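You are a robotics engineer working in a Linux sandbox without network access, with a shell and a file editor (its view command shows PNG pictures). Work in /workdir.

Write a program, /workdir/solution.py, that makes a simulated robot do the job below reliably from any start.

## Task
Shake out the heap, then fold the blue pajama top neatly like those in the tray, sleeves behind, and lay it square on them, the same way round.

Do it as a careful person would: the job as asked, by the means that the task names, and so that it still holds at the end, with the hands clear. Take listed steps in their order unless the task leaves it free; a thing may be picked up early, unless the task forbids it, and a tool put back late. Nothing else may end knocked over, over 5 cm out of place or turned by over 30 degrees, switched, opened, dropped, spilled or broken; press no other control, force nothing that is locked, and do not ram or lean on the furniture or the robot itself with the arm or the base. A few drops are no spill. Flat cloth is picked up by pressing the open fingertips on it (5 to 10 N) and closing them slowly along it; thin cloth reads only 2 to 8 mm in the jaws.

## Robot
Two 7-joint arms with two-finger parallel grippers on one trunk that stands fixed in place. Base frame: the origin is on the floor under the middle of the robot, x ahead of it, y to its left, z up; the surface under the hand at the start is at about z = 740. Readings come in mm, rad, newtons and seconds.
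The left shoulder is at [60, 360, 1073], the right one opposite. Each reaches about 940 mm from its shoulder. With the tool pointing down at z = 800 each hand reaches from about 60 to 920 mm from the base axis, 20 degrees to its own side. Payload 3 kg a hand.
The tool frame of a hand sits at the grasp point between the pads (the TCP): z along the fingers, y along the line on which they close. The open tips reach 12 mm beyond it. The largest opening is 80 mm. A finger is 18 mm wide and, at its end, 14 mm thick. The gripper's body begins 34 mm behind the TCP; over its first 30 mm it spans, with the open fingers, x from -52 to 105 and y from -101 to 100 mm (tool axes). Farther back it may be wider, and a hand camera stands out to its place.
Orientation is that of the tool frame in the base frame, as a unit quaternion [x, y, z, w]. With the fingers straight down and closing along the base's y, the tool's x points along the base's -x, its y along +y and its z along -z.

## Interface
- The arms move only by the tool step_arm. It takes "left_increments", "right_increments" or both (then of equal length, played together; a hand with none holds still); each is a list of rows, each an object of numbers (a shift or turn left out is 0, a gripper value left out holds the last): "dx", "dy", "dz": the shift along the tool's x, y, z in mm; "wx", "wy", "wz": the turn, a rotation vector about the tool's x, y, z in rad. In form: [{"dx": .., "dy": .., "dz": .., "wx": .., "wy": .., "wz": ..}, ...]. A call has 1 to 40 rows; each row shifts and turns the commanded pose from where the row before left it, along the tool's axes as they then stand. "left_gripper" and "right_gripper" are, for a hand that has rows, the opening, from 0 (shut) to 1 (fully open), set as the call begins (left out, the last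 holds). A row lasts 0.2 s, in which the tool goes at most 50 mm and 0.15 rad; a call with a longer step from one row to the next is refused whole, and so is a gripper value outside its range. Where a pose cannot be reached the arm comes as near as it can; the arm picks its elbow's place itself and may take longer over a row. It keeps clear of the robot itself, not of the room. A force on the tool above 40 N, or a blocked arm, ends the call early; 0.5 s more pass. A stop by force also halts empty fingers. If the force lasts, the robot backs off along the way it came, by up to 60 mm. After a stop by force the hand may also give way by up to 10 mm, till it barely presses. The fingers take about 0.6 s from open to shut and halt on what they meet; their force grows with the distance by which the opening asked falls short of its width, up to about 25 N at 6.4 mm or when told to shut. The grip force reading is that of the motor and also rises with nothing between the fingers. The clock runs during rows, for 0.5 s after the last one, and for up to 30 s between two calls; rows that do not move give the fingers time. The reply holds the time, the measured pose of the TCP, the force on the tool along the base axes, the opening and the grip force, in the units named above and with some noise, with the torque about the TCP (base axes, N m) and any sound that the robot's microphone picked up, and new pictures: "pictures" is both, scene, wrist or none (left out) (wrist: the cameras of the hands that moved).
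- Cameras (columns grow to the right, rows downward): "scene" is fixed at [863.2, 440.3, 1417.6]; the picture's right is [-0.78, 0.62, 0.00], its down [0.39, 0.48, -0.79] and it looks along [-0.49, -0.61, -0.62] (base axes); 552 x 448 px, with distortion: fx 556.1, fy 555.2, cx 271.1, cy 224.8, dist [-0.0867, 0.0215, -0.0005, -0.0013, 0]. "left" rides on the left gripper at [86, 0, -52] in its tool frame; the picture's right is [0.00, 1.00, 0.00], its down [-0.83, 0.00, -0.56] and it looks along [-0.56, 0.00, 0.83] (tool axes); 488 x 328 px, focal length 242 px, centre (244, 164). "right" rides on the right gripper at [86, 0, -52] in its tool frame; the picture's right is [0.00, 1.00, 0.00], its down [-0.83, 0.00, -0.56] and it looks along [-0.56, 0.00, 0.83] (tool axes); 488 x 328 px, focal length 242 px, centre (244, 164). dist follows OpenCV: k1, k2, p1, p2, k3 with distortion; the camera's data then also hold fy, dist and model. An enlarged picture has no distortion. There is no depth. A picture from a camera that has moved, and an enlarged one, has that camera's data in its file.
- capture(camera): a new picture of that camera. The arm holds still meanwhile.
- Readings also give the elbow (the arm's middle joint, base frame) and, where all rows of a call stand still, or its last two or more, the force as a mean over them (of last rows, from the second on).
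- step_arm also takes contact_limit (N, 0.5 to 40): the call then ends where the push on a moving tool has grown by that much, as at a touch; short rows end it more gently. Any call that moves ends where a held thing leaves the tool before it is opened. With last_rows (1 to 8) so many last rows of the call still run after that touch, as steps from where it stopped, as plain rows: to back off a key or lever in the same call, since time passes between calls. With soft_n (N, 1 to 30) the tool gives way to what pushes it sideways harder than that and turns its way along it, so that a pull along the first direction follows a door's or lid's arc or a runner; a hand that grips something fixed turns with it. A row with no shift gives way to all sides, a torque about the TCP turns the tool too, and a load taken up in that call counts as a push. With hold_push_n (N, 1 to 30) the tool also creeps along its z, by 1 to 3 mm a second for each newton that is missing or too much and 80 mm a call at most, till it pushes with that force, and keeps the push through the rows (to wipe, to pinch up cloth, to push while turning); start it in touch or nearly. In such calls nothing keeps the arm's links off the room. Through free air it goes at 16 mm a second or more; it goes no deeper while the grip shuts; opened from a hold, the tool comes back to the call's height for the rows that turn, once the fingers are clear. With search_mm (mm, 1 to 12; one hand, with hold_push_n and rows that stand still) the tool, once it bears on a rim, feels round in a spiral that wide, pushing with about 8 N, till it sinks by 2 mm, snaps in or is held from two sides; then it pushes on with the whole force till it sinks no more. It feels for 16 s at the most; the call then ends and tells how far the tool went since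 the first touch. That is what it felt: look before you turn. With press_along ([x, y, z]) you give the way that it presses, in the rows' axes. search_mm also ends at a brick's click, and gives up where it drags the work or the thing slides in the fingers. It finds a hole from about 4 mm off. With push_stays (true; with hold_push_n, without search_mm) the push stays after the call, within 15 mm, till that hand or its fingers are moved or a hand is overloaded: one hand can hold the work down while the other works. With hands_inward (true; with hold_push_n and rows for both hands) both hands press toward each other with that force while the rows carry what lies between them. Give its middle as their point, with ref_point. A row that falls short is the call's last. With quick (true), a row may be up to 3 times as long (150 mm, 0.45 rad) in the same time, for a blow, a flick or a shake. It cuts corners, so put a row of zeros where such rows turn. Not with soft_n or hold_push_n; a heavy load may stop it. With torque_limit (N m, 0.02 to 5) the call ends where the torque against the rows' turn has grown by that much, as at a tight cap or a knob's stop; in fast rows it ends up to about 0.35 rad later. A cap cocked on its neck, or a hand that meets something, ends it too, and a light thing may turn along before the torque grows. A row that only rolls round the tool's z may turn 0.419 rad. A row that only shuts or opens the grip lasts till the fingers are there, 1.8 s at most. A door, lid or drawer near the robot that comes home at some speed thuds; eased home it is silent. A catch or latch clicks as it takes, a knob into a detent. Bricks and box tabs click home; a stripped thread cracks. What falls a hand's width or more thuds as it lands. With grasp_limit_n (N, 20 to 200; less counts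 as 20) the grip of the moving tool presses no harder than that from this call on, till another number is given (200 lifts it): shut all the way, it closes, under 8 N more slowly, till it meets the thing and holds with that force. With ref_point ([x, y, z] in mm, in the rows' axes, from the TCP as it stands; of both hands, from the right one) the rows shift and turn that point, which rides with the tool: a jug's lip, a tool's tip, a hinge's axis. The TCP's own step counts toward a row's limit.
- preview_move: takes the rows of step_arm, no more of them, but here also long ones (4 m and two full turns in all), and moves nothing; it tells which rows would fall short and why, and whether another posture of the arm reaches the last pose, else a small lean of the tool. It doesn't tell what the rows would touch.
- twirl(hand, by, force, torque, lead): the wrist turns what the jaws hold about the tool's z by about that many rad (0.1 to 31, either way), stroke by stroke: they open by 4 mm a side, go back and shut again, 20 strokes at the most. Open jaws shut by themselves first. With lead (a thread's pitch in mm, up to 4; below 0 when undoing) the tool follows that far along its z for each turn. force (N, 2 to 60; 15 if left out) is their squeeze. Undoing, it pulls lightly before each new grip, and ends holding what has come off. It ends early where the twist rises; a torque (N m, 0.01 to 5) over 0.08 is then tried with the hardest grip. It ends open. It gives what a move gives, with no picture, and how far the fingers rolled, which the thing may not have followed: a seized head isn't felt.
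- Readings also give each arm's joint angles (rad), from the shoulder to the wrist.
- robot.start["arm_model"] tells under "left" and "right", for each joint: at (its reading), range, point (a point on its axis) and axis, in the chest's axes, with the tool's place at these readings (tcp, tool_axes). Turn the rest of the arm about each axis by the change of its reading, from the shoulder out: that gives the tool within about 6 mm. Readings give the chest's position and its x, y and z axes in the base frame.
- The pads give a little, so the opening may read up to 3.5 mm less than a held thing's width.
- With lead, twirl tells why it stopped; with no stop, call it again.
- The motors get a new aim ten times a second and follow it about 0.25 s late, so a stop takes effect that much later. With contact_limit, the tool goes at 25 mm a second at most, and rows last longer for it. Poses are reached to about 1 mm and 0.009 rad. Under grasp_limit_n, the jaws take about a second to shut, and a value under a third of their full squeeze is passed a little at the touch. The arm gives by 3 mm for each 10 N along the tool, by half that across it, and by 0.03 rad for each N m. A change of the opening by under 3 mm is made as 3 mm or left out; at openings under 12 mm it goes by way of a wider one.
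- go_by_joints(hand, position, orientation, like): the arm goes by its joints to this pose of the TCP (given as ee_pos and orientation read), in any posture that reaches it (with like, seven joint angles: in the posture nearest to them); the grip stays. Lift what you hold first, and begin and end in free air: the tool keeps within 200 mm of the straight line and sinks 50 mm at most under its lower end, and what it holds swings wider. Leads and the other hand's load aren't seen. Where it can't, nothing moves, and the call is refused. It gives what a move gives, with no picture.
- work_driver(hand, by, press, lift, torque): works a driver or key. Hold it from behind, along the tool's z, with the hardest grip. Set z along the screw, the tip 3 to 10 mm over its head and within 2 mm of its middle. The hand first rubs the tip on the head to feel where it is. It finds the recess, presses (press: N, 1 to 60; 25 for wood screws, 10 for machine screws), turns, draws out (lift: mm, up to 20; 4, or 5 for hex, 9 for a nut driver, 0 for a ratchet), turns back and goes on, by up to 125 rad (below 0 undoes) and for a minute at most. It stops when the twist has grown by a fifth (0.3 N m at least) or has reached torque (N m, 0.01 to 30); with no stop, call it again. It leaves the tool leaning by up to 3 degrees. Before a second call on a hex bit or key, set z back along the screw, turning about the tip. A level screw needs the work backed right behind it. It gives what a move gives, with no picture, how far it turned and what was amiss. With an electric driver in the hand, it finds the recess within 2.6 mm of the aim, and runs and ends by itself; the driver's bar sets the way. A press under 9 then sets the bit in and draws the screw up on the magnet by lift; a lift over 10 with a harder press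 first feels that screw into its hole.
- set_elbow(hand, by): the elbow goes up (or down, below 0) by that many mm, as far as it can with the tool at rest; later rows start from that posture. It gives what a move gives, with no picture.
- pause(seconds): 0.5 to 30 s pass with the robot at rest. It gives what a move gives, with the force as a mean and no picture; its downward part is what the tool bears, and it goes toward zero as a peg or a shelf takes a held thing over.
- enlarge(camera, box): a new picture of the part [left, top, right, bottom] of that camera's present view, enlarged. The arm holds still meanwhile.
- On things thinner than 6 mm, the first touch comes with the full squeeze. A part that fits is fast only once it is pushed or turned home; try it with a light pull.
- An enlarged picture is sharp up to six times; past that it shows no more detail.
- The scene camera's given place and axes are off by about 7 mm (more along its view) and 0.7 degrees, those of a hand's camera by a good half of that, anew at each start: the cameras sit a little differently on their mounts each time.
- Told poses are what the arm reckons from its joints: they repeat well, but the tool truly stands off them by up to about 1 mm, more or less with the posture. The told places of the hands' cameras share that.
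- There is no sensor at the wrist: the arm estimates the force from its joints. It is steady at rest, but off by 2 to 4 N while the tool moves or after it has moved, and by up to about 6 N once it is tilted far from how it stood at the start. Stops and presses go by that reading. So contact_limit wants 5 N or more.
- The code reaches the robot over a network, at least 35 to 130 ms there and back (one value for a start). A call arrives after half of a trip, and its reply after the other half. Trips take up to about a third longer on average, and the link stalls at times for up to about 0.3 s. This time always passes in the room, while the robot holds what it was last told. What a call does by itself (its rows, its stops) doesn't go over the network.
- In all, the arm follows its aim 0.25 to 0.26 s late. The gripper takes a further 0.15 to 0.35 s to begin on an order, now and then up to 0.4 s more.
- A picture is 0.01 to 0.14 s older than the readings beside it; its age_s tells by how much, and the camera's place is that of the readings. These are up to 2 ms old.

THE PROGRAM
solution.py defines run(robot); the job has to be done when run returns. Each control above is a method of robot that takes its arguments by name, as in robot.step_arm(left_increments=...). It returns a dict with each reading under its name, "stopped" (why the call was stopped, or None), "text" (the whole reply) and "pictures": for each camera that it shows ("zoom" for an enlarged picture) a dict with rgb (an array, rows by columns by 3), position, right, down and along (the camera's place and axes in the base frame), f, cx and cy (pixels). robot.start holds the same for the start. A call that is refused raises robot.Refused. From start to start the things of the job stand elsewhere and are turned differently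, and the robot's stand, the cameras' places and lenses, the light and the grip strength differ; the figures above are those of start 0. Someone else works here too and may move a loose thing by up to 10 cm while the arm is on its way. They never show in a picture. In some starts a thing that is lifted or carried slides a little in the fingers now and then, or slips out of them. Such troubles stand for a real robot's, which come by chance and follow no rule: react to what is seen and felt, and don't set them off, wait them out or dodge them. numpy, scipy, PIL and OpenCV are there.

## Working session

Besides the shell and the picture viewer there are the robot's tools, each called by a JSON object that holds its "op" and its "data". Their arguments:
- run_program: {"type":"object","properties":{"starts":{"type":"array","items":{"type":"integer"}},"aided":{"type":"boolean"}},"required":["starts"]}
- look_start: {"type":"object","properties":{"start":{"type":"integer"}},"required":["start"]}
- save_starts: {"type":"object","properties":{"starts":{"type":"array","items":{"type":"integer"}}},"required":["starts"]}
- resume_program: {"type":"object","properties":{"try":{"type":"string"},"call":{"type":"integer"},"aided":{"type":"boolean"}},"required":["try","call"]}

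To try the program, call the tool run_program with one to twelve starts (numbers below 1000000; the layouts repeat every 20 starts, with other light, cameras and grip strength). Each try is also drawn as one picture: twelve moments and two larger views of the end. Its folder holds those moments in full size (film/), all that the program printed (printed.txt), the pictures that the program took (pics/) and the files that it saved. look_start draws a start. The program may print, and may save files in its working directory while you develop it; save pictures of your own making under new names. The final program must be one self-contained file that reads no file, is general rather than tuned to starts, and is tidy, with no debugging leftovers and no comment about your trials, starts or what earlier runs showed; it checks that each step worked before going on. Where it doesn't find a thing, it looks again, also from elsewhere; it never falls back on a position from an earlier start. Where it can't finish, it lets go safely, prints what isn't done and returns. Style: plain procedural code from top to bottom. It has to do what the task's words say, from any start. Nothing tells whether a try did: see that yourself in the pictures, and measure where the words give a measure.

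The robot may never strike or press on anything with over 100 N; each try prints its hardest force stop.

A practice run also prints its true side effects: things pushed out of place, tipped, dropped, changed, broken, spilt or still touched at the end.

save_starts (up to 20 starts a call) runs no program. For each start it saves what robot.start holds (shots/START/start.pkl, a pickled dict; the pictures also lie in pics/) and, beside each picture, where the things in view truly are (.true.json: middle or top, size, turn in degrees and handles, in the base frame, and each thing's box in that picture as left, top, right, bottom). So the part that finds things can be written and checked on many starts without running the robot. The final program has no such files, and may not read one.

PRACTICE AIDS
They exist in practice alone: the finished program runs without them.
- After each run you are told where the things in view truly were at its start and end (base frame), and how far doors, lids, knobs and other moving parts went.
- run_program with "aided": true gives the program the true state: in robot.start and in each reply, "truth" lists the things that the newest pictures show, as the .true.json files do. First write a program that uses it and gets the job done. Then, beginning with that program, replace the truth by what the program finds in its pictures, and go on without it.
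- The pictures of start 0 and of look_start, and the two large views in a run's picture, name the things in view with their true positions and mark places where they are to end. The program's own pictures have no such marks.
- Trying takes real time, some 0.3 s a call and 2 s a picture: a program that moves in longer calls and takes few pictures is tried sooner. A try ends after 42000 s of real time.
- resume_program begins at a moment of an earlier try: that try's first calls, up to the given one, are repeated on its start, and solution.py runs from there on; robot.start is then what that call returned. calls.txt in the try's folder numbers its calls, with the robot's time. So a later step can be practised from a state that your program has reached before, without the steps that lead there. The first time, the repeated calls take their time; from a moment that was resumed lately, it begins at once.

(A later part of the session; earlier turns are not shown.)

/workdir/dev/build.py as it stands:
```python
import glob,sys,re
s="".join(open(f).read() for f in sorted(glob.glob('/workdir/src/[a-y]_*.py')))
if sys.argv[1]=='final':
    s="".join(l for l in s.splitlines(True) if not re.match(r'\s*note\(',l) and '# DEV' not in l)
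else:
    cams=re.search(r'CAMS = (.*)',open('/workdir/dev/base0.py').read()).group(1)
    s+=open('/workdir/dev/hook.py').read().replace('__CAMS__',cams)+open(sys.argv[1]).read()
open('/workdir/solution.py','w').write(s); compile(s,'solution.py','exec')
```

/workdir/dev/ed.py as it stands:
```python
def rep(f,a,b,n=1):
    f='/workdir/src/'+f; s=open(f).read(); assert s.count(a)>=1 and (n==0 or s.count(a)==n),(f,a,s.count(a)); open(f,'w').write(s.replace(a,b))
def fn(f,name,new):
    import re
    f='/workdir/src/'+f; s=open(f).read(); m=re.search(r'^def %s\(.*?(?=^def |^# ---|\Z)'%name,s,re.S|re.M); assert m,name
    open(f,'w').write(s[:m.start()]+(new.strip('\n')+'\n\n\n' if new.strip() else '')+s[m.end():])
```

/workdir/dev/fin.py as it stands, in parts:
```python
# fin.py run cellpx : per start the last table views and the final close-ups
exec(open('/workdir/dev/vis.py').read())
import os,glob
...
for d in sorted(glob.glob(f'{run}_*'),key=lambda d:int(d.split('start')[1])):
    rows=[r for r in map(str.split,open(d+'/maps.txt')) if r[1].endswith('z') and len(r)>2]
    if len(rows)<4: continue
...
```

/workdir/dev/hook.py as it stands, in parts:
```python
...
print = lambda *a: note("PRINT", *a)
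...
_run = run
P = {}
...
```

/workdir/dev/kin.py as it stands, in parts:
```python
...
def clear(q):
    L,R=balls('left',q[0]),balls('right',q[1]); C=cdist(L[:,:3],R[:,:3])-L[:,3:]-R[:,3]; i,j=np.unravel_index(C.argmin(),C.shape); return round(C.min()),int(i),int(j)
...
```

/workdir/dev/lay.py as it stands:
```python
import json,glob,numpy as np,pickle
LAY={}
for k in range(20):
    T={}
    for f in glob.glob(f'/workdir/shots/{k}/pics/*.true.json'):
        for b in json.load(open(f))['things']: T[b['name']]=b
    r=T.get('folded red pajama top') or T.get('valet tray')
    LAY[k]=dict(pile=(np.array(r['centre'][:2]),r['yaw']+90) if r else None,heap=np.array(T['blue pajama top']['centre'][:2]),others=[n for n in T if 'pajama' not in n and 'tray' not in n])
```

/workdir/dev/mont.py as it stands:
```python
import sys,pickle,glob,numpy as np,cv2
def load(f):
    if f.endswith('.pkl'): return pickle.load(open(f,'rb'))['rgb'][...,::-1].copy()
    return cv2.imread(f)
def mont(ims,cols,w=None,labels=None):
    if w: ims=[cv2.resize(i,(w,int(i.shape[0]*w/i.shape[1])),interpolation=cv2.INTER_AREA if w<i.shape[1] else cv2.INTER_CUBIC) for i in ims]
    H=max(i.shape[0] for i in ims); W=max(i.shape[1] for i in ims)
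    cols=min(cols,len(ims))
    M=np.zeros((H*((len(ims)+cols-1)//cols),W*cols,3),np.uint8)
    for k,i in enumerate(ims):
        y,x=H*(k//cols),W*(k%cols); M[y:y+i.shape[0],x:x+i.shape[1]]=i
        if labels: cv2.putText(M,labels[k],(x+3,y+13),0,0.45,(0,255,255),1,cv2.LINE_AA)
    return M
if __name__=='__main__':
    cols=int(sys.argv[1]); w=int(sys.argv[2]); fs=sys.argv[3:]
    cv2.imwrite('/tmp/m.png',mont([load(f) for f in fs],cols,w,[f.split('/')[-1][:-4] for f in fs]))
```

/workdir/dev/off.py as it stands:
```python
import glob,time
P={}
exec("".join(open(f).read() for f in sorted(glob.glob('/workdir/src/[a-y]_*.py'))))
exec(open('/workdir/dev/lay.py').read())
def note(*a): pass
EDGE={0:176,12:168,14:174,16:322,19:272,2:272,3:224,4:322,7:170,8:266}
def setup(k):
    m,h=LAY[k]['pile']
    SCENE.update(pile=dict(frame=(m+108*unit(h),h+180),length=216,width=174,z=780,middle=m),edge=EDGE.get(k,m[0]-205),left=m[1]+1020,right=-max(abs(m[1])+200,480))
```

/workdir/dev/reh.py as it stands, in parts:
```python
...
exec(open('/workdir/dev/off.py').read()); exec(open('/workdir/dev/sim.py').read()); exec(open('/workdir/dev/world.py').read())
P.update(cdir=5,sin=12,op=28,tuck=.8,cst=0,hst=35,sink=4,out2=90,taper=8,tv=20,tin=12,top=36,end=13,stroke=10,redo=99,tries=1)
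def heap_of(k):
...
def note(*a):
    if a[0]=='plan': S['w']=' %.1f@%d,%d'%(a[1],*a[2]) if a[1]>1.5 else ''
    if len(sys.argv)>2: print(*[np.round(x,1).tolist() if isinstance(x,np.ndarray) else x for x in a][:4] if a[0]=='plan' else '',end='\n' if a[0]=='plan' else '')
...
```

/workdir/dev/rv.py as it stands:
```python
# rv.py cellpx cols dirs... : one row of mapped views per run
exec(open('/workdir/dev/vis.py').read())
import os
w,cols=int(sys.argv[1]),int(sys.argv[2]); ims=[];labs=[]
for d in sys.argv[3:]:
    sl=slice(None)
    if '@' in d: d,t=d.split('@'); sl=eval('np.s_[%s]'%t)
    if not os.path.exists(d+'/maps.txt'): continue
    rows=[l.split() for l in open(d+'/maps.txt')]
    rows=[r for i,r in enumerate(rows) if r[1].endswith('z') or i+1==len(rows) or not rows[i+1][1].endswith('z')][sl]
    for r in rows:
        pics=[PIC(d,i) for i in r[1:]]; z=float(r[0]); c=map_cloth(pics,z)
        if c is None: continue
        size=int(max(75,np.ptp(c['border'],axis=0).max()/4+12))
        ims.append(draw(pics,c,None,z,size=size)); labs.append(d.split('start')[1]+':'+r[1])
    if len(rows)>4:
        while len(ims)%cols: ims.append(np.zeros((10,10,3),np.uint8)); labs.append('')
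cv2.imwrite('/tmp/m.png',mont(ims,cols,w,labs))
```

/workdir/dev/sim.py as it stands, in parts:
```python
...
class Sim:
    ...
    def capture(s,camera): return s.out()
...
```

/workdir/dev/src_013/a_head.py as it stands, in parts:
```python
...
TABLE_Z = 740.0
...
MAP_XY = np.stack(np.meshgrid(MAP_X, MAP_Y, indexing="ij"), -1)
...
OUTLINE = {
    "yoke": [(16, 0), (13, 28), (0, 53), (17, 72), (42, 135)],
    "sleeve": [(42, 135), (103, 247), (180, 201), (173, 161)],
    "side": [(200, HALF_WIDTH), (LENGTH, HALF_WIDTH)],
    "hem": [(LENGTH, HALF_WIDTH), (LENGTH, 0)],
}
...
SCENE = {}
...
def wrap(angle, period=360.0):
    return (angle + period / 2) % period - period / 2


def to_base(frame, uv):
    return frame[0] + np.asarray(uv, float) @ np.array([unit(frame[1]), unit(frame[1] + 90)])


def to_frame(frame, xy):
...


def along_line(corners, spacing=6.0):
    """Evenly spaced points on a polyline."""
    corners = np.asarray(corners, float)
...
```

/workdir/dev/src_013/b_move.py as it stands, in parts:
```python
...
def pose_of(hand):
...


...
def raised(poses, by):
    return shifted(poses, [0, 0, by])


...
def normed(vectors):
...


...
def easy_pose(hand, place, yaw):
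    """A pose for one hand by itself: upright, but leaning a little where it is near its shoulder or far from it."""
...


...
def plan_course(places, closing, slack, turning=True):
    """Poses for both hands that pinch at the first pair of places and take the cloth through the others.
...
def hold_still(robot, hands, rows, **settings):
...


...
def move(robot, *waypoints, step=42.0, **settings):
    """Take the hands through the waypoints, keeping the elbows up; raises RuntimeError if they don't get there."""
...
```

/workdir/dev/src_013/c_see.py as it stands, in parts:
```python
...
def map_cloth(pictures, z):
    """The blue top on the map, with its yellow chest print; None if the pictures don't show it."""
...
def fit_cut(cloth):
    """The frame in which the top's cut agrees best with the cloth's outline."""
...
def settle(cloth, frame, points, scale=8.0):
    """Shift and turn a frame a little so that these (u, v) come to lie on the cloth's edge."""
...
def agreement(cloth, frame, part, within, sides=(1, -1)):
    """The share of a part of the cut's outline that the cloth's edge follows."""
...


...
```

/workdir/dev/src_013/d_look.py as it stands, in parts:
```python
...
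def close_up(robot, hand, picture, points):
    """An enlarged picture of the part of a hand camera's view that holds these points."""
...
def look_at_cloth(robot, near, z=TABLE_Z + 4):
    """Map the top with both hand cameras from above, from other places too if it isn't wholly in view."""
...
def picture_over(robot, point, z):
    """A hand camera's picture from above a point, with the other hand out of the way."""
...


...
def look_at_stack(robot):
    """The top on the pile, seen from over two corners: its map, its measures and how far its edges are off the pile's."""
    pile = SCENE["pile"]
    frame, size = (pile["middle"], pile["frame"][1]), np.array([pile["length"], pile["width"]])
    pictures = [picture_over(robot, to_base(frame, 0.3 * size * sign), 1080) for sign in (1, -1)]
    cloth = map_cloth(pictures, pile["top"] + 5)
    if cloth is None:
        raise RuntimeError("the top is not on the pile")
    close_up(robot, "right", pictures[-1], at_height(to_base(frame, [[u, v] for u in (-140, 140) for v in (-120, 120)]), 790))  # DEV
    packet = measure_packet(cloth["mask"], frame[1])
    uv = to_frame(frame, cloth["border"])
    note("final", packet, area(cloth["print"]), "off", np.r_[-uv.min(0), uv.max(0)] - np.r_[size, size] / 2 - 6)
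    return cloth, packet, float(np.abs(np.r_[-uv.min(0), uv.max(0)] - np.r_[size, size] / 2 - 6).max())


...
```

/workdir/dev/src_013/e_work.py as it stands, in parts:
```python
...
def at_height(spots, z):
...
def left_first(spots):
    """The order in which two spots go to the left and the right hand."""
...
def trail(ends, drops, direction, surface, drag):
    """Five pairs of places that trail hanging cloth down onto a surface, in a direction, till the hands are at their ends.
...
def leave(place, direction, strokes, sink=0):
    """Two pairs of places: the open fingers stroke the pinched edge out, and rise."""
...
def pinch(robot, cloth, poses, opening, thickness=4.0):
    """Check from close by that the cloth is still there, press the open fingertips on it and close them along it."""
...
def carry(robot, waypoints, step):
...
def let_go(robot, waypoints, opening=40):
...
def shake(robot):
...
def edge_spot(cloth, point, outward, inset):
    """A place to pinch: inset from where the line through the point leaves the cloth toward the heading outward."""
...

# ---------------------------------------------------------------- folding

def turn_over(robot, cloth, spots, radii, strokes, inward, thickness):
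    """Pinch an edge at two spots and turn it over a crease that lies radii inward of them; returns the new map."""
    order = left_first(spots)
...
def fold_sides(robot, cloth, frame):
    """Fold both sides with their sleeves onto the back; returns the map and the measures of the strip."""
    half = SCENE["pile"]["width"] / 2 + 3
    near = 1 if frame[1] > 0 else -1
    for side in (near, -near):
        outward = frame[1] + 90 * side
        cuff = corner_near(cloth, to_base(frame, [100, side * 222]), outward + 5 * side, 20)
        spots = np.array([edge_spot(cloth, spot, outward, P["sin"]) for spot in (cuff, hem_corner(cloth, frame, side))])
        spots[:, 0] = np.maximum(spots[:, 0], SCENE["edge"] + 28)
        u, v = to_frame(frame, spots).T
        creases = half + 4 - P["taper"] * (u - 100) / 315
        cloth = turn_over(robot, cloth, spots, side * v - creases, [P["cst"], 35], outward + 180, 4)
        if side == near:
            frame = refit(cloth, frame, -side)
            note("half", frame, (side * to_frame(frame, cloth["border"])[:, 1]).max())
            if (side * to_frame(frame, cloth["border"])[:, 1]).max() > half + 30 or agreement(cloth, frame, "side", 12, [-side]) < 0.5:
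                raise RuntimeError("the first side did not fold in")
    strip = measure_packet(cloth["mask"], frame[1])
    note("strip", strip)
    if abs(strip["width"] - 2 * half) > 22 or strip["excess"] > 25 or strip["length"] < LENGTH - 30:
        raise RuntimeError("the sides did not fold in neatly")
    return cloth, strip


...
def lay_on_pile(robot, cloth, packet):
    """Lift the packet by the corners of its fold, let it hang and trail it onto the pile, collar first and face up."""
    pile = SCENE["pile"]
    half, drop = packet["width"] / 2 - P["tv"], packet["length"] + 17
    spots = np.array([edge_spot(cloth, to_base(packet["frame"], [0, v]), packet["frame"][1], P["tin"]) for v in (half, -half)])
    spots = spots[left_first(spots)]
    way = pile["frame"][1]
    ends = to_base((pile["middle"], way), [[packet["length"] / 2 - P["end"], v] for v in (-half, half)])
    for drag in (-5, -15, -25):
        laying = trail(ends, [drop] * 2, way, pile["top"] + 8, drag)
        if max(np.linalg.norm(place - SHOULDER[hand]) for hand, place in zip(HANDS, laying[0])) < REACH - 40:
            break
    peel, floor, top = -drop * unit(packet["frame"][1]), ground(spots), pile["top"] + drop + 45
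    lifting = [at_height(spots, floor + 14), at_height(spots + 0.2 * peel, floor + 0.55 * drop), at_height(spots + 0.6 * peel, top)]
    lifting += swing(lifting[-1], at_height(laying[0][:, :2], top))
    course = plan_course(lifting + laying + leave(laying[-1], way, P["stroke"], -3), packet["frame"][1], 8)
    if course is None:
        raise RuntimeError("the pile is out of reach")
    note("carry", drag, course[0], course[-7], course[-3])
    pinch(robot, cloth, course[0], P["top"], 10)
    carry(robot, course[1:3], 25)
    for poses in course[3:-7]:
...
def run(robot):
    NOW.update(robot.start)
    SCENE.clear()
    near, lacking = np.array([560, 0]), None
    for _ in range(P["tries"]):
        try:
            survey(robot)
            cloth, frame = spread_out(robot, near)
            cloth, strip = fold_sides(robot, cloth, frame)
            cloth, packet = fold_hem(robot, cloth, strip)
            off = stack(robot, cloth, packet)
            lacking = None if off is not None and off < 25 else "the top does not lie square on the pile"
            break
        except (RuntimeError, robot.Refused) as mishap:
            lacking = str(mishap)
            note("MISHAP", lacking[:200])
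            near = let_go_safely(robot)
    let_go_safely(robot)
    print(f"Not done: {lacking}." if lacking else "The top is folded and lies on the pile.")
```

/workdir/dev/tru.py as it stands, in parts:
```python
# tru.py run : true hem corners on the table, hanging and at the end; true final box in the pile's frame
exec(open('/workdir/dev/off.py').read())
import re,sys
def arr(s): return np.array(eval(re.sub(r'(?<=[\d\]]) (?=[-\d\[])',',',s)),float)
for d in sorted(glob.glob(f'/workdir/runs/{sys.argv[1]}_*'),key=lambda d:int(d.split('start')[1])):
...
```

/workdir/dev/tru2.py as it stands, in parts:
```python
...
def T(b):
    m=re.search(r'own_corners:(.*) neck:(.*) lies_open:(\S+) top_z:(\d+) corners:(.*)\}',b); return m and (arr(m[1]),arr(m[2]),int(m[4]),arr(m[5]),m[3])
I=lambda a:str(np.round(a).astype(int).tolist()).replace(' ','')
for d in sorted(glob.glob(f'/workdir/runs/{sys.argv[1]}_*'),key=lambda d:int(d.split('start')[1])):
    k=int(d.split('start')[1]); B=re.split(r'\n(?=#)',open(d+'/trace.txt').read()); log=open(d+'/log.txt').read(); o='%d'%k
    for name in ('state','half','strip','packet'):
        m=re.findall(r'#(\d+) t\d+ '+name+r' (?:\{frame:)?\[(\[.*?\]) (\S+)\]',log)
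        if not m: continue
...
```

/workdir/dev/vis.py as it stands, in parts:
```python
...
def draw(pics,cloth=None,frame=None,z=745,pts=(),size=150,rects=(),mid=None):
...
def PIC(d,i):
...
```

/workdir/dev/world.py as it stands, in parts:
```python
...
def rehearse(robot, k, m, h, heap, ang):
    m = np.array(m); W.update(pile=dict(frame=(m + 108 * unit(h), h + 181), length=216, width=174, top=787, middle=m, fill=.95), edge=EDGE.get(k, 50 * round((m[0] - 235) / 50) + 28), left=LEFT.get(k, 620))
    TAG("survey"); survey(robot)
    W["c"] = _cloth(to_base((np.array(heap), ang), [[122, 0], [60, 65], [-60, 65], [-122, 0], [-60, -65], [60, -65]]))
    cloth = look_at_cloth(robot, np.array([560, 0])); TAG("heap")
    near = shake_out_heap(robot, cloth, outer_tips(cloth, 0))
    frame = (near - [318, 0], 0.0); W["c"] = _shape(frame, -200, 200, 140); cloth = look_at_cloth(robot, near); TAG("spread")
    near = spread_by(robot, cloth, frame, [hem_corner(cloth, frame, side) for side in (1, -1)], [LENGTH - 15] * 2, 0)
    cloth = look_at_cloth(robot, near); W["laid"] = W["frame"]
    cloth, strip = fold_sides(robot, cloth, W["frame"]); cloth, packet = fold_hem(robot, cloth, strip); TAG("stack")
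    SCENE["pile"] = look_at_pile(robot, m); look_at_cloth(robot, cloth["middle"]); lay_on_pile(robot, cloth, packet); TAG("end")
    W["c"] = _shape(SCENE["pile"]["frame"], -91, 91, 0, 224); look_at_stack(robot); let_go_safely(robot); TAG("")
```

View /tmp/m.png

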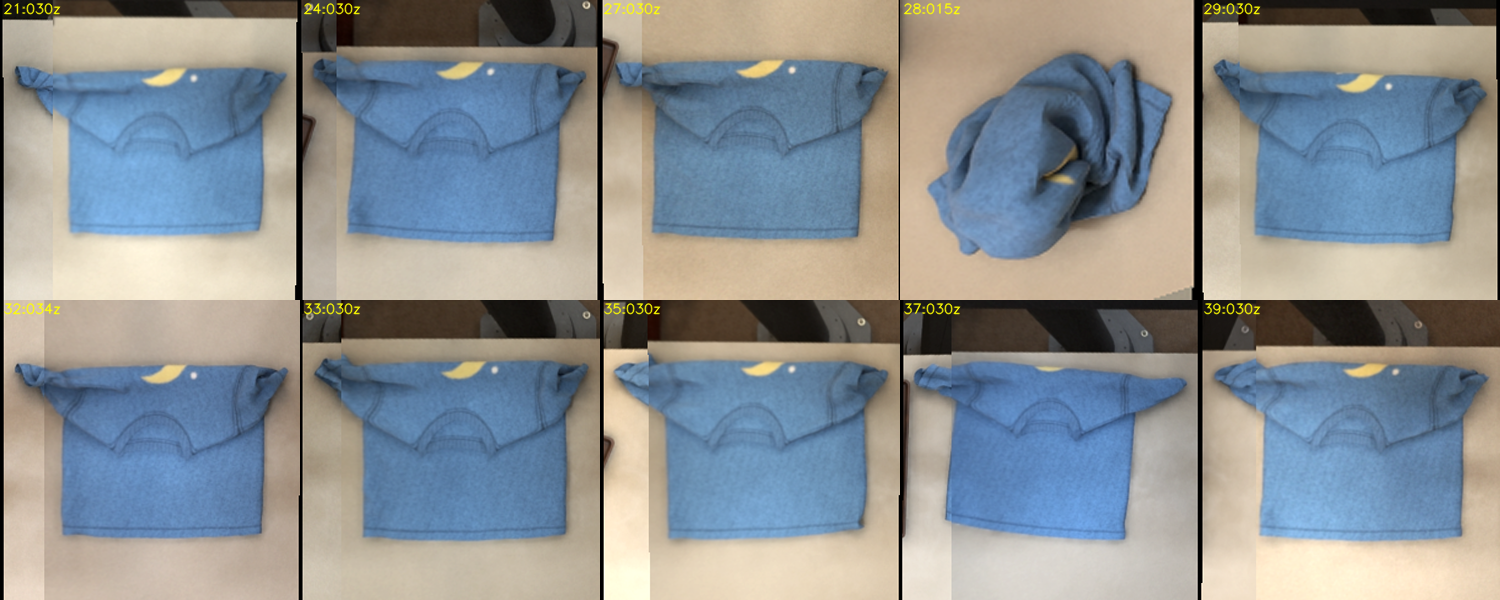

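```bash
cd /workdir/runs && cat > ../dev/tb.py <<'EOF'
exec(open('/workdir/dev/vis.py').read()); exec(open('/workdir/dev/off.py').read())
import re,sys
def arr(s): return np.array(eval(re.sub(r'(?<=[\d\]]) (?=[-\d\[])',',',s)),float)
def T(b):
    m=re.search(r'own_corners:(.*) neck:(.*) lies_open:(\S+) top_z:(\d+) corners:(.*)\}',b); return m and (arr(m[1]),arr(m[2]),int(m[4]),arr(m[5]),m[3])
I=lambda a:str(np.round(a).astype(int).tolist()).replace(' ','')
def RUNS(r): return sorted(glob.glob(f'/workdir/runs/{r}_*'),key=lambda d:int(d.split('start')[1]))
def AT(d,name,i=-1):
    "the maps row and truth at the log entry of this name"
    B=re.split(r'\n(?=#)',open(d+'/trace.txt').read()); n=int(re.findall(r'#(\d+) t\d+ '+name,open(d+'/log.txt').read())[i])
    r=[r for r in map(str.split,open(d+'/maps.txt')) if int(r[-1][:3])<=n][-1]
    return [PIC(d,i) for i in r[1:]],float(r[0]),next((T(b) for b in B[n-1:n-6:-1] if T(b)),None)
EOF
cat > /tmp/t.py <<'EOF'
exec(open('/workdir/dev/tb.py').read()); ims=[]
for d in RUNS('013'):
    p,z,t=AT(d,'state'); c=map_cloth(p,z); f=fit_cut(c)
    pts=np.vstack([along_line(OUTLINE[part]) * [1, half] for part in ("yoke", "side", "hem") for half in (1, -1)]); g=settle(c,f,pts)
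    y=pts[pts[:,0]<25]; h=settle(c,g,y,4)
    uv=to_frame(g,MAP_XY[c['mask']]); S=lambda u:uv[np.abs(uv[:,0]-u)<3,1]
    print(d[-2:],*[I(to_frame(q,[t[1][:2],t[0][:2,:2].mean(0)])) for q in (f,g)],I(to_frame(h,t[1][:2])),'sides',*[I([S(u).min(),S(u).max()]) for u in (210,300,400)],'cams',*[I(to_frame(settle(map_cloth([q],z),g,pts),t[1][:2])) for q in p])
    ims.append(draw(p,c,g,z,size=140))
cv2.imwrite('/tmp/m.png',mont(ims[:5],5,300))
EOF
python3 /tmp/t.py
```

```text
21 [[17,3],[437,2]] [[17,4],[437,1]] [17,2] sides [-158,161] [-158,153] [-157,144] cams [22,-4] [7,-8]
24 [[18,-16],[424,-5]] [[17,-17],[424,-4]] [19,0] sides [-161,159] [-153,157] [-145,154] cams [19,-1] [17,-23]
27 [[12,-3],[431,-10]] [[12,-4],[431,-10]] [13,2] sides [-157,159] [-155,156] [-155,150] cams [12,-3] [13,-7]
28 [[12,-12],[432,-14]] [[11,-12],[431,-15]] [18,-4] sides [-163,160] [-155,158] [-157,151] cams [15,-26] [9,-12]
29 [[13,0],[433,-1]] [[13,2],[434,-2]] [14,4] sides [-160,161] [-157,159] [-158,150] cams [12,0] [14,-4]
32 [[4,-9],[429,4]] [[3,-8],[427,3]] [8,-5] sides [-160,160] [-158,158] [-157,156] cams [8,-29] [2,-6]
33 [[8,-4],[434,-10]] [[8,-4],[434,-10]] [11,-3] sides [-159,162] [-157,158] [-156,154] cams [12,-2] [5,-9]
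35 [[7,-6],[427,-8]] [[7,-6],[427,-8]] [11,3] sides [-152,158] [-147,157] [-143,146] cams [8,-8] [6,-14]
37 [[18,7],[438,2]] [[16,11],[437,0]] [23,4] sides [-159,161] [-158,158] [-157,154] cams [22,3] [15,11]
39 [[10,-6],[433,4]] [[10,-4],[433,3]] [12,3] sides [-157,159] [-155,156] [-146,151] cams [15,8] [10,-5]
```

View /tmp/m.png

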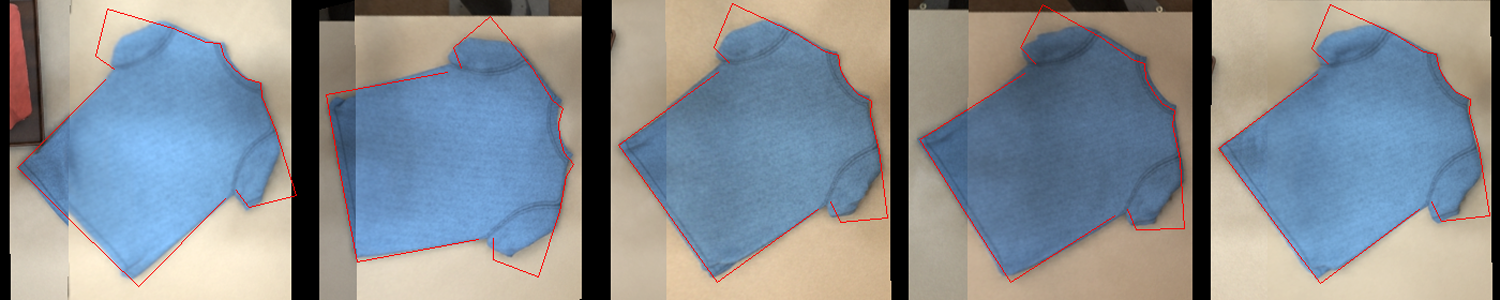

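```bash
cd /workdir && cat > /tmp/e.py <<'EOF'
exec(open('/workdir/dev/ed.py').read())
rep('e_work.py','''

# ---------------------------------------------------------------- folding
''','''

def free_sleeves(robot, cloth, frame):
    """Lift the shoulders till the sleeves hang free and trail them down in line with the body; returns the new map and frame."""
    collar = settle(cloth, frame, outline_points(["yoke"], lambda u, v: u < 25), 4.0)
    sides = np.array([1, -1])[left_first(to_base(frame, [[0, 1], [0, -1]]))]
    spots = np.array([edge_spot(cloth, to_base(collar, [50, side * P["sv"]]), frame[1] + 180, 12) for side in sides])
    ends = to_base(frame, [[to_frame(frame, spots)[:, 0].mean() - 12, side * P["sv"]] for side in sides])
    laying = trail(ends, [P["lift"]] * 2, frame[1] + 180, TABLE_Z, 12)
    course = plan_course([at_height(spots, TABLE_Z + 14), laying[2], *laying, *leave(laying[-1], frame[1] + 180, 30)], frame[1], 15)
    if course is None:
        raise RuntimeError("the shoulders are out of reach")
    pinch(robot, cloth, course[0], 28)
    carry(robot, course[1:3], 40)
    if P["sshake"]:
        shake(robot)
    carry(robot, course[3:-2], 30)
    let_go(robot, course[-2:], 30)
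    cloth = look_at_cloth(robot, cloth["middle"])
    frame = fit_cut(cloth)
    note("state", frame, [agreement(cloth, frame, part, 12) for part in OUTLINE])
    return cloth, frame


# ---------------------------------------------------------------- folding
''')
fn('c_see.py','refit','''
def outline_points(parts, wanted):
    points = np.vstack([along_line(OUTLINE[part]) * [1, side] for part in parts for side in (1, -1)])
    return points[wanted(*points.T)]


def refit(cloth, frame, side):
    """The top's frame when only this side of it still lies spread."""
    points = outline_points(["yoke", "side", "hem"], lambda u, v: v * side > -60)
    return settle(cloth, settle(cloth, frame, points, 30.0), points)
''')
rep('e_work.py','''            cloth, strip = fold_sides(robot''','''            if P["lift"]:
                cloth, frame = free_sleeves(robot, cloth, frame)
            cloth, strip = fold_sides(robot''')
rep('e_work.py','["width"] / 2 + 3','["width"] / 2 + P["half"]')
rep('e_work.py','abs(strip["width"] - 2 * half) > 22','abs(strip["width"] - 2 * half) > 32')
rep('e_work.py','''    way = pile["frame"][1]
    ends = to_base((pile["middle"], way), [[packet["length"] / 2 - P["end"], v] for v in (-half, half)])''','''    taut = spots + np.outer([0.5, -0.5], P["pull"] * normed(spots[0] - spots[1]))
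    way = pile["frame"][1]
    ends = to_base((pile["middle"], way), [[packet["length"] / 2 - P["end"], side * (half + P["pull"] / 2)] for side in (-1, 1)])''')
rep('e_work.py','at_height(spots + 0.2 * peel','at_height(taut + 0.2 * peel')
rep('e_work.py','at_height(spots + 0.6 * peel','at_height(taut + 0.6 * peel')
rep('d_look.py','''    close_up(robot, "right", pictures[-1], at_height(to_base(frame, [[u, v] for u in (-140, 140) for v in (-120, 120)]), 790))  # DEV
''','')
EOF
python3 /tmp/e.py; cat > dev/endshots.py <<'EOF'
def end_shots(robot, tag):
    pile = SCENE["pile"]; f = (pile["middle"], pile["frame"][1]); ids = []
    box = at_height(to_base(f, [[u, v] for u in (-140, 140) for v in (-120, 120)]), 800)
    for d, z in (([20, -10], 1080), ([20, 50], 1080)):
        ids.append(close_up(robot, "right", picture_over(robot, pile["middle"] + d, z), box)["id"])
    x = max(pile["middle"][0], 430)
    move(robot, {"right": np.array([x, pile["middle"][1] + 150, 1060, 90, 0, 0])}, {"right": np.array([x, pile["middle"][1] + 210, 850, 90, 0, -25])})
    ids.append(close_up(robot, "right", robot.capture(camera="right")["pictures"]["right"], np.vstack([box + [0, 0, 20], box - [0, 0, 40]]))["id"])
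    move(robot, {"right": np.array([x, pile["middle"][1] + 150, 1060, 90, 0, 0])})
    note("shots", tag, *ids)
def pat(robot):
    pile = SCENE["pile"]; f = (pile["middle"], pile["frame"][1])
    for u, v in ((-10, -40), (20, -40), (-10, 40), (20, 40)):
        pose = {"right": easy_pose("right", np.r_[to_base(f, [u, v]), pile["top"] + 40], wrap(f[1]) % 180 + 90 - 180 * (wrap(f[1]) % 180 > 90))}
        move(robot, raised(pose, 35), pose, grip=46)
        hold_still(robot, pose, 2, hold_push_n=6); note("pat", pose_of("right")[2] - 787)
        move(robot, raised(pose, 35))
    move(robot, raised(pose, 150))
def dev_run(robot):
    _run(robot)
    if "final" in open("log.txt").read():
        end_shots(robot, "a")
        if P.get("pat"): pat(robot); end_shots(robot, "b")
EOF
cat > dev/v7.py <<'EOF'
def variant(k):
    V = {0: (0, 0, 0, 0, 16, 20, 0), 3: (0, 0, 0, 0, 16, 28, 0), 6: (0, 0, 0, 0, 16, 20, 8), 11: (0, 0, 0, 2, 24, 28, 8),
         2: (170, 125, 0, 0, 16, 20, 0), 5: (170, 145, 0, 0, 16, 28, 0), 9: (220, 125, 0, 0, 16, 20, 8), 10: (220, 145, 1, 0, 16, 28, 8),
         13: (170, 110, 0, 2, 24, 20, 8), 14: (200, 125, 1, 2, 24, 34, 4), 16: (200, 145, 0, -2, 8, 28, 4), 18: (140, 135, 0, -2, 8, 34, 8)}[k]
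    return dict(dict(zip(("lift", "sv", "sshake", "half", "taper", "tv", "pull"), V)), tag="/".join(map(str, V)), sin=12, op=28, cst=0, hst=35, sink=4, tin=12, top=36, end=15, stroke=10, redo=99, tries=1, pat=k in (0, 3, 6, 11, 2, 5))
EOF
sed -i "s#+open(sys.argv\[1\]).read()#+open('/workdir/dev/endshots.py').read()+open(sys.argv[1]).read()#" dev/build.py; python3 dev/build.py dev/v7.py
sed -i 's/redo=99,tries=1)/redo=99,tries=1,lift=200,sv=130,sshake=0,half=0,pull=4); P.update(tv=28)/' dev/reh.py
sed -i 's/cloth, strip = fold_sides(robot, cloth, W\["frame"\])/TAG("sleeves"); free_sleeves(robot, cloth, W["frame"]); cloth, strip = fold_sides(robot, cloth, W["frame"])/; s/= -91/= -88/; s/= 91/= 88/' dev/world.py
cat > dev/reh.sh <<'EOF'
export OMP_NUM_THREADS=1 OPENBLAS_NUM_THREADS=1
python3 /workdir/dev/reh.py ${1:-0,1,2,3,4,5,6,7,8,9} > /tmp/o1 2>&1 & python3 /workdir/dev/reh.py ${2:-10,11,12,13,14,15,16,17,18,19} > /tmp/o2 2>&1; wait; cat /tmp/o1 /tmp/o2 | sed -E 's/\|survey wall-?[0-9]+ //; s/(clear[4-9]|joint1[01])( |$)/ /g; s/\|[a-z0-9-]+( [12]\.[0-9]@[0-9,]+)? ( |$)//g'
EOF
bash dev/reh.sh
```

```text
0 [372. 244.] -54.0  |stack 2.6@0,7 wall9
1 [420. 280.] -48.0  |f-1 3.0@0,4 q480 wall-48
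2 [432. 280.] -60.0  |stack 3.1@0,24 
3 [372. 244.] -54.0  |stack 3.1@0,7  
4 [540. 328.] -78.0  |sleeves clear-41 |f-2 3.3@6,24 q478 |stack 4.5@0,24 clear1
5 [444. 292.] -63.0  |stack 3.0@0,24  
6 [444. 292.] -63.0  |stack 3.5@0,24 
7 [360. 232.] -54.0  |stack 6.1@12,28 joint-79 |end joint-75
8 [420. 268.] -57.0  |sleeves wall8 |f-1 wall-21 |stack 3.0@0,24  |end wall-14
9 [372. 244.] -54.0  |f2 1.9@6,24 sw-34 |stack 3.0@0,7  
10 [420. 280.] -57.0  
11 [372. 280.] -51.0  
12 [360. 232.] -54.0  |stack 4.3@12,23  sw-35
13 [372. 244.] -54.0  |spread clear3 |f2 1.9@6,24 sw-30 |stack 3.0@0,7  
14 [360. 232.] -54.0  |stack 3.3@0,7 joint9 sw-37
15 [540. 340.] -78.0  |sleeves clear-40 |f-2 3.1@0,0 q477 |stack 4.6@0,24  
16 [540. 328.] -78.0  |sleeves clear-41 |f-2 3.3@6,24  q477 sw-32 |stack 4.6@0,24 
17 [480. 364.] -69.0  |stack 4.1@0,24  
18 [372. 280.] -51.0  
19 [516. 412.] -75.0  |sleeves clear-34 |f1 3.8@0,3  |stack 4.9@0,24  |end wall4
```

```bash
cd /workdir && sed -i 's/ 16: (200/ 17: (200/' dev/v7.py && python3 dev/build.py dev/v7.py
```

```text
(no output)
```

{"op": "run_program", "data": {"starts": [0,3,6,11,2,5,9,10,13,14,17,18], "aided": true}}

```text
start 0: the program ran to its end; ended at 233 s after 159 calls; force stops 0; side effects: none; picture: runs/014_start0/film.png
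truly, at the start (base frame, mm): blue pajama top middle [562.0, 17.0, 772.0], its own corners (two of the hem, then the upper outer ends) [[484.0, 33.0, 741.0], [557.0, 22.0, 741.0], [585.0, -91.0, 741.0], [528.0, 105.0, 741.0]], the middle of its top edge [638.0, -26.0, 745.0], 20% lying open; folded red pajama top middle [398.0, -373.0, 776.0], turned -61.0 degrees; folded yellow pajama top middle [401.0, -385.0, 755.0], turned -63.0 degrees; valet tray middle [400.0, -378.0, 747.0], turned -62.0 degrees
truly, at the end (base frame, mm): blue pajama top middle [378.0, -377.0, 801.0], its own corners (two of the hem, then the upper outer ends) [[412.0, -300.0, 788.0], [466.0, -378.0, 794.0], [424.0, -409.0, 801.0], [382.0, -328.0, 801.0]], the middle of its top edge [478.0, -312.0, 788.0], 29% lying open; folded red pajama top middle [398.0, -373.0, 776.0], turned -61.0 degrees; folded yellow pajama top middle [401.0, -385.0, 755.0], turned -63.0 degrees; valet tray middle [400.0, -378.0, 747.0], turned -62.0 degrees

start 3: the program ran to its end; ended at 239 s after 161 calls; force stops 0; side effects: none; picture: runs/014_start3/film.png
truly, at the start (base frame, mm): blue pajama top middle [686.0, -84.0, 772.0], its own corners (two of the hem, then the upper outer ends) [[609.0, -66.0, 741.0], [681.0, -79.0, 741.0], [707.0, -192.0, 741.0], [655.0, 5.0, 741.0]], the middle of its top edge [761.0, -129.0, 745.0], 20% lying open; folded red pajama top middle [436.0, -448.0, 776.0], turned -90.0 degrees; valet tray middle [435.0, -453.0, 747.0], turned -91.0 degrees
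truly, at the end (base frame, mm): blue pajama top middle [415.0, -455.0, 801.0], its own corners (two of the hem, then the upper outer ends) [[485.0, -411.0, 789.0], [488.0, -494.0, 793.0], [442.0, -525.0, 809.0], [449.0, -404.0, 806.0]], the middle of its top edge [534.0, -466.0, 788.0], 29% lying open; folded red pajama top middle [436.0, -448.0, 776.0], turned -90.0 degrees; folded yellow pajama top middle [435.0, -457.0, 755.0], turned -92.0 degrees; valet tray middle [435.0, -453.0, 747.0], turned -91.0 degrees

start 6: the program ran to its end; ended at 235 s after 158 calls; force stops 0; side effects: none; picture: runs/014_start6/film.png
truly, at the start (base frame, mm): blue pajama top middle [651.0, 21.0, 772.0], its own corners (two of the hem, then the upper outer ends) [[576.0, 47.0, 741.0], [646.0, 27.0, 741.0], [660.0, -89.0, 741.0], [629.0, 113.0, 741.0]], the middle of its top edge [721.0, -31.0, 745.0], 21% lying open; folded red pajama top middle [475.0, -322.0, 776.0], turned -95.0 degrees; folded yellow pajama top middle [473.0, -335.0, 755.0], turned -97.0 degrees; valet tray middle [473.0, -327.0, 747.0], turned -96.0 degrees
truly, at the end (base frame, mm): blue pajama top middle [470.0, -327.0, 801.0], its own corners (two of the hem, then the upper outer ends) [[546.0, -277.0, 790.0], [541.0, -367.0, 792.0], [480.0, -380.0, 796.0], [507.0, -269.0, 800.0]], the middle of its top edge [588.0, -354.0, 786.0], 28% lying open; folded red pajama top middle [475.0, -322.0, 776.0], turned -95.0 degrees; folded yellow pajama top middle [473.0, -335.0, 755.0], turned -97.0 degrees; valet tray middle [473.0, -327.0, 747.0], turned -96.0 degrees

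start 11: the program ran to its end; ended at 229 s after 157 calls; force stops 0; side effects: none; picture: runs/014_start11/film.png
truly, at the start (base frame, mm): blue pajama top middle [679.0, 74.0, 772.0], its own corners (two of the hem, then the upper outer ends) [[600.0, 87.0, 741.0], [673.0, 79.0, 741.0], [707.0, -32.0, 741.0], [641.0, 161.0, 741.0]], the middle of its top edge [756.0, 34.0, 745.0], 21% lying open; folded red pajama top middle [437.0, -301.0, 776.0], turned -91.0 degrees; folded yellow pajama top middle [435.0, -311.0, 755.0], turned -93.0 degrees; valet tray middle [435.0, -306.0, 747.0], turned -92.0 degrees
truly, at the end (base frame, mm): blue pajama top middle [418.0, -296.0, 800.0], its own corners (two of the hem, then the upper outer ends) [[498.0, -266.0, 792.0], [494.0, -343.0, 789.0], [442.0, -342.0, 800.0], [422.0, -234.0, 797.0]], the middle of its top edge [537.0, -282.0, 788.0], 28% lying open; folded red pajama top middle [437.0, -301.0, 776.0], turned -91.0 degrees; folded yellow pajama top middle [435.0, -311.0, 755.0], turned -93.0 degrees; valet tray middle [435.0, -306.0, 747.0], turned -92.0 degrees

start 2: the program ran to its end; ended at 98 s after 66 calls; force stops 0; side effects: none; picture: runs/014_start2/film.png
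truly, at the start (base frame, mm): blue pajama top middle [642.0, -27.0, 772.0], its own corners (two of the hem, then the upper outer ends) [[564.0, -41.0, 741.0], [635.0, -24.0, 741.0], [703.0, -118.0, 741.0], [577.0, 43.0, 741.0]], the middle of its top edge [728.0, -39.0, 745.0], 20% lying open; folded red pajama top middle [465.0, -348.0, 776.0], turned -82.0 degrees; valet tray middle [465.0, -353.0, 747.0], turned -83.0 degrees
truly, at the end (base frame, mm): blue pajama top middle [530.0, 111.0, 745.0], its own corners (two of the hem, then the upper outer ends) [[770.0, -5.0, 747.0], [514.0, -161.0, 742.0], [342.0, 100.0, 747.0], [624.0, 262.0, 754.0]], the middle of its top edge [423.0, 277.0, 742.0], 92% lying open; folded red pajama top middle [465.0, -348.0, 776.0], turned -82.0 degrees; valet tray middle [465.0, -353.0, 747.0], turned -83.0 degrees

start 5: the program ran to its end; ended at 256 s after 174 calls; force stops 0; side effects: none; picture: runs/014_start5/film.png
truly, at the start (base frame, mm): blue pajama top middle [623.0, -36.0, 772.0], its own corners (two of the hem, then the upper outer ends) [[544.0, -41.0, 741.0], [616.0, -32.0, 741.0], [673.0, -134.0, 741.0], [567.0, 41.0, 741.0]], the middle of its top edge [707.0, -58.0, 745.0], 21% lying open; folded red pajama top middle [477.0, -355.0, 776.0], turned -68.0 degrees; folded yellow pajama top middle [480.0, -362.0, 755.0], turned -71.0 degrees; valet tray middle [478.0, -360.0, 747.0], turned -70.0 degrees
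truly, at the end (base frame, mm): blue pajama top middle [455.0, -359.0, 802.0], its own corners (two of the hem, then the upper outer ends) [[511.0, -295.0, 794.0], [529.0, -365.0, 791.0], [471.0, -338.0, 811.0], [497.0, -354.0, 807.0]], the middle of its top edge [569.0, -325.0, 788.0], 26% lying open; folded red pajama top middle [477.0, -355.0, 776.0], turned -68.0 degrees; folded yellow pajama top middle [480.0, -362.0, 755.0], turned -71.0 degrees; valet tray middle [478.0, -360.0, 747.0], turned -70.0 degrees

start 9: the program ran to its end; ended at 112 s after 66 calls; force stops 0; side effects: none; picture: runs/014_start9/film.png
truly, at the start (base frame, mm): blue pajama top middle [664.0, 26.0, 772.0], its own corners (two of the hem, then the upper outer ends) [[590.0, -2.0, 741.0], [657.0, 27.0, 741.0], [740.0, -54.0, 741.0], [589.0, 83.0, 741.0]], the middle of its top edge [751.0, 28.0, 745.0], 21% lying open; folded red pajama top middle [445.0, -349.0, 776.0], turned -105.0 degrees; folded yellow pajama top middle [441.0, -358.0, 755.0], turned -108.0 degrees; valet tray middle [442.0, -354.0, 747.0], turned -106.0 degrees
truly, at the end (base frame, mm): blue pajama top middle [488.0, 84.0, 745.0], its own corners (two of the hem, then the upper outer ends) [[737.0, -10.0, 742.0], [505.0, -183.0, 742.0], [310.0, 62.0, 742.0], [562.0, 251.0, 748.0]], the middle of its top edge [367.0, 238.0, 742.0], 92% lying open; folded red pajama top middle [445.0, -349.0, 776.0], turned -105.0 degrees; folded yellow pajama top middle [441.0, -358.0, 755.0], turned -108.0 degrees; valet tray middle [442.0, -354.0, 747.0], turned -106.0 degrees

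start 10: the program ran to its end; ended at 81 s after 49 calls; force stops 0; side effects: none; picture: runs/014_start10/film.png
truly, at the start (base frame, mm): blue pajama top middle [648.0, 53.0, 772.0], its own corners (two of the hem, then the upper outer ends) [[577.0, 17.0, 741.0], [640.0, 53.0, 741.0], [733.0, -18.0, 741.0], [567.0, 101.0, 741.0]], the middle of its top edge [734.0, 65.0, 745.0], 20% lying open; folded red pajama top middle [531.0, -363.0, 776.0], turned -100.0 degrees; folded yellow pajama top middle [528.0, -376.0, 755.0], turned -103.0 degrees; valet tray middle [529.0, -368.0, 747.0], turned -101.0 degrees
truly, at the end (base frame, mm): blue pajama top middle [412.0, 37.0, 746.0], its own corners (two of the hem, then the upper outer ends) [[579.0, 163.0, 745.0], [583.0, -120.0, 744.0], [328.0, -195.0, 745.0], [347.0, 231.0, 760.0]], the middle of its top edge [457.0, 22.0, 748.0], 61% lying open; folded red pajama top middle [531.0, -363.0, 776.0], turned -100.0 degrees; folded yellow pajama top middle [528.0, -376.0, 755.0], turned -103.0 degrees; valet tray middle [529.0, -368.0, 747.0], turned -101.0 degrees

start 13: the program ran to its end; ended at 102 s after 66 calls; force stops 0; side effects: none; picture: runs/014_start13/film.png
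truly, at the start (base frame, mm): blue pajama top middle [656.0, -139.0, 772.0], its own corners (two of the hem, then the upper outer ends) [[577.0, -146.0, 741.0], [649.0, -135.0, 741.0], [709.0, -235.0, 741.0], [598.0, -64.0, 741.0]], the middle of its top edge [740.0, -159.0, 745.0], 20% lying open; folded red pajama top middle [455.0, -400.0, 776.0], turned -85.0 degrees; valet tray middle [454.0, -405.0, 747.0], turned -86.0 degrees
truly, at the end (base frame, mm): blue pajama top middle [539.0, 114.0, 745.0], its own corners (two of the hem, then the upper outer ends) [[783.0, 6.0, 752.0], [530.0, -161.0, 742.0], [362.0, 99.0, 741.0], [630.0, 266.0, 753.0]], the middle of its top edge [426.0, 276.0, 742.0], 92% lying open; folded red pajama top middle [455.0, -400.0, 776.0], turned -85.0 degrees; folded yellow pajama top middle [457.0, -406.0, 755.0], turned -88.0 degrees; valet tray middle [454.0, -405.0, 747.0], turned -86.0 degrees

start 14: the program ran to its end; ended at 248 s after 152 calls; force stops 0; side effects: none; picture: runs/014_start14/film.png
truly, at the start (base frame, mm): blue pajama top middle [656.0, -23.0, 772.0], its own corners (two of the hem, then the upper outer ends) [[579.0, -6.0, 741.0], [651.0, -18.0, 741.0], [677.0, -131.0, 741.0], [624.0, 66.0, 741.0]], the middle of its top edge [731.0, -68.0, 745.0], 21% lying open; folded red pajama top middle [404.0, -434.0, 776.0], turned -116.0 degrees; valet tray middle [401.0, -438.0, 747.0], turned -117.0 degrees
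truly, at the end (base frame, mm): blue pajama top middle [385.0, -425.0, 802.0], its own corners (two of the hem, then the upper outer ends) [[481.0, -374.0, 795.0], [426.0, -477.0, 792.0], [442.0, -434.0, 799.0], [413.0, -449.0, 799.0]], the middle of its top edge [490.0, -502.0, 788.0], 30% lying open; folded red pajama top middle [404.0, -434.0, 776.0], turned -116.0 degrees; folded yellow pajama top middle [398.0, -436.0, 755.0], turned -119.0 degrees; valet tray middle [401.0, -438.0, 747.0], turned -117.0 degrees

start 17: the program ran to its end; ended at 239 s after 153 calls; force stops 0; side effects: none; picture: runs/014_start17/film.png
truly, at the start (base frame, mm): blue pajama top middle [641.0, 15.0, 772.0], its own corners (two of the hem, then the upper outer ends) [[565.0, -7.0, 741.0], [634.0, 17.0, 741.0], [711.0, -71.0, 741.0], [570.0, 78.0, 741.0]], the middle of its top edge [728.0, 11.0, 745.0], 21% lying open; folded red pajama top middle [461.0, -247.0, 776.0], turned -91.0 degrees; folded yellow pajama top middle [459.0, -257.0, 755.0], turned -94.0 degrees; valet tray middle [459.0, -251.0, 747.0], turned -92.0 degrees
truly, at the end (base frame, mm): blue pajama top middle [420.0, -235.0, 802.0], its own corners (two of the hem, then the upper outer ends) [[508.0, -192.0, 793.0], [499.0, -291.0, 788.0], [448.0, -214.0, 809.0], [449.0, -257.0, 805.0]], the middle of its top edge [536.0, -226.0, 788.0], 27% lying open; folded red pajama top middle [461.0, -247.0, 776.0], turned -91.0 degrees; folded yellow pajama top middle [459.0, -257.0, 755.0], turned -94.0 degrees; valet tray middle [459.0, -251.0, 747.0], turned -92.0 degrees

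start 18: the program ran to its end; ended at 178 s after 110 calls; force stops 0; side effects: none; picture: runs/014_start18/film.png
truly, at the start (base frame, mm): blue pajama top middle [707.0, -31.0, 772.0], its own corners (two of the hem, then the upper outer ends) [[630.0, -12.0, 741.0], [701.0, -26.0, 741.0], [724.0, -140.0, 741.0], [677.0, 59.0, 741.0]], the middle of its top edge [780.0, -78.0, 745.0], 20% lying open; folded red pajama top middle [420.0, -304.0, 776.0], turned -92.0 degrees; folded yellow pajama top middle [418.0, -315.0, 755.0], turned -94.0 degrees; valet tray middle [419.0, -309.0, 747.0], turned -93.0 degrees
truly, at the end (base frame, mm): blue pajama top middle [504.0, 119.0, 748.0], its own corners (two of the hem, then the upper outer ends) [[658.0, -26.0, 751.0], [641.0, -42.0, 758.0], [442.0, 156.0, 747.0], [462.0, 176.0, 759.0]], the middle of its top edge [375.0, 267.0, 742.0], 53% lying open; folded red pajama top middle [420.0, -304.0, 776.0], turned -92.0 degrees; folded yellow pajama top middle [418.0, -315.0, 755.0], turned -94.0 degrees; valet tray middle [419.0, -309.0, 747.0], turned -93.0 degrees
```

```bash
cd /workdir/runs && grep -E "MISHAP|EXC" 014_*/log.txt | cut -c10-150; python3 ../dev/tru.py 014; python3 ../dev/tru2.py 014 | grep -E "^(5|14|17|18) "; for k in 0 3 6 11 5; do echo $k $(grep " pat " 014_start$k/log.txt | cut -d' ' -f4) $(grep -o "top_z:..." 014_start$k/trace.txt | tail -9 | uniq); done; python3 ../dev/rv.py 255 6 014_start5@2:8 014_start17@2:8 014_start18@2:8 014_start10@1:
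```

```text
10/log.txt:#43 t71 MISHAP the fingers closed on no cloth
13/log.txt:#60 t92 MISHAP the fingers closed on no cloth
18/log.txt:#104 t166 MISHAP the fingers closed on no cloth
2/log.txt:#60 t87 MISHAP the fingers closed on no cloth
9/log.txt:#60 t100 MISHAP the fingers closed on no cloth
0 0/0/0/0/16/20/0 pk216x179x40 hem[[21,5],[23,-19]] hang[[-23,46,192],[-17,-40,197],[14,-4,221]] END u-26,-3 v2,-10 h35 neck-14 hemv[-57,37]
2 170/125/0/0/16/20/0
3 0/0/0/0/16/28/0 pk223x183x40 hem[[31,9],[22,-17]] hang[[-10,30,194],[-14,-50,198],[31,-14,217]] END u-31,-2 v-10,5 h34 neck17 hemv[-37,46]
5 170/145/0/0/16/28/0 pk224x172x45 hem[[43,1],[36,-23]] hang[[-8,30,188],[-19,-26,192],[23,-9,218]] END u-21,-2 v-5,-19 h41 neck6 hemv[-43,29]
6 0/0/0/0/16/20/8 pk205x175x39 hem[[9,-4],[7,-15]] hang[[-16,48,206],[-12,-41,206],[10,-21,221]] END u-12,-17 v-15,2 h36 neck22 hemv[-51,39]
9 220/125/0/0/16/20/8
10 220/145/1/0/16/28/8
11 0/0/0/2/24/28/8 pk215x177x40 hem[[18,13],[20,-18]] hang[[-19,30,191],[-18,-37,190],[10,16,218]] END u-19,-4 v-2,-11 h36 neck-20 hemv[-36,41]
13 170/110/0/2/24/20/8
14 200/125/1/2/24/34/4 pk224x173x38 hem[[41,10],[38,-3]] hang[[10,72,186],[-2,-22,187],[27,-7,228]] END u-3,0 v-17,-10 h39 neck23 hemv[-88,29]
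17 200/145/0/-2/8/28/4 pk206x190x45 hem[[29,8],[26,-28]] hang[[-21,42,183],[-25,-53,186],[6,12,208]] END u-50,5 v7,-15 h52 neck-22 hemv[-56,43]
18 140/135/0/-2/8/34/8
5 | h23 n[13,4] op0.97 hem[146,-163] tip[[121,-204,11],[111,233,11]] | h35 n[15,-3] | h43 n[17,-3] hem[21,-7] tip[[117,8,20],[97,-21,19]] | h45 n[18,-4]
14 | h26 n[13,-3] op0.96 hem[133,-163] tip[[100,-242,2],[114,221,5]] | h33 n[14,2] | h31 n[8,-10] hem[2,-24] tip[[96,6,18],[104,-35,12]] | h38 n[9,-8]
17 | h34 n[14,4] op0.97 hem[150,-151] tip[[111,-230,14],[131,219,14]] | h28 n[15,-2] | h37 n[14,3] hem[20,-24] tip[[114,25,13],[116,-17,18]] | h45 n[15,3]
18 | h26 n[10,-4] op0.93 hem[131,-160] tip[[127,-211,10],[142,182,3]] | h43 n[10,-4] | h39 n[10,-1] hem[18,-7] tip[[136,-23,7],[134,5,19]]
0 34 36 34 36 top_z:822
3 36 37 37 36 top_z:821
6 40 41 39 41 top_z:823
11 36 35 35 35 top_z:823
5 42 41 40 40 top_z:828
```

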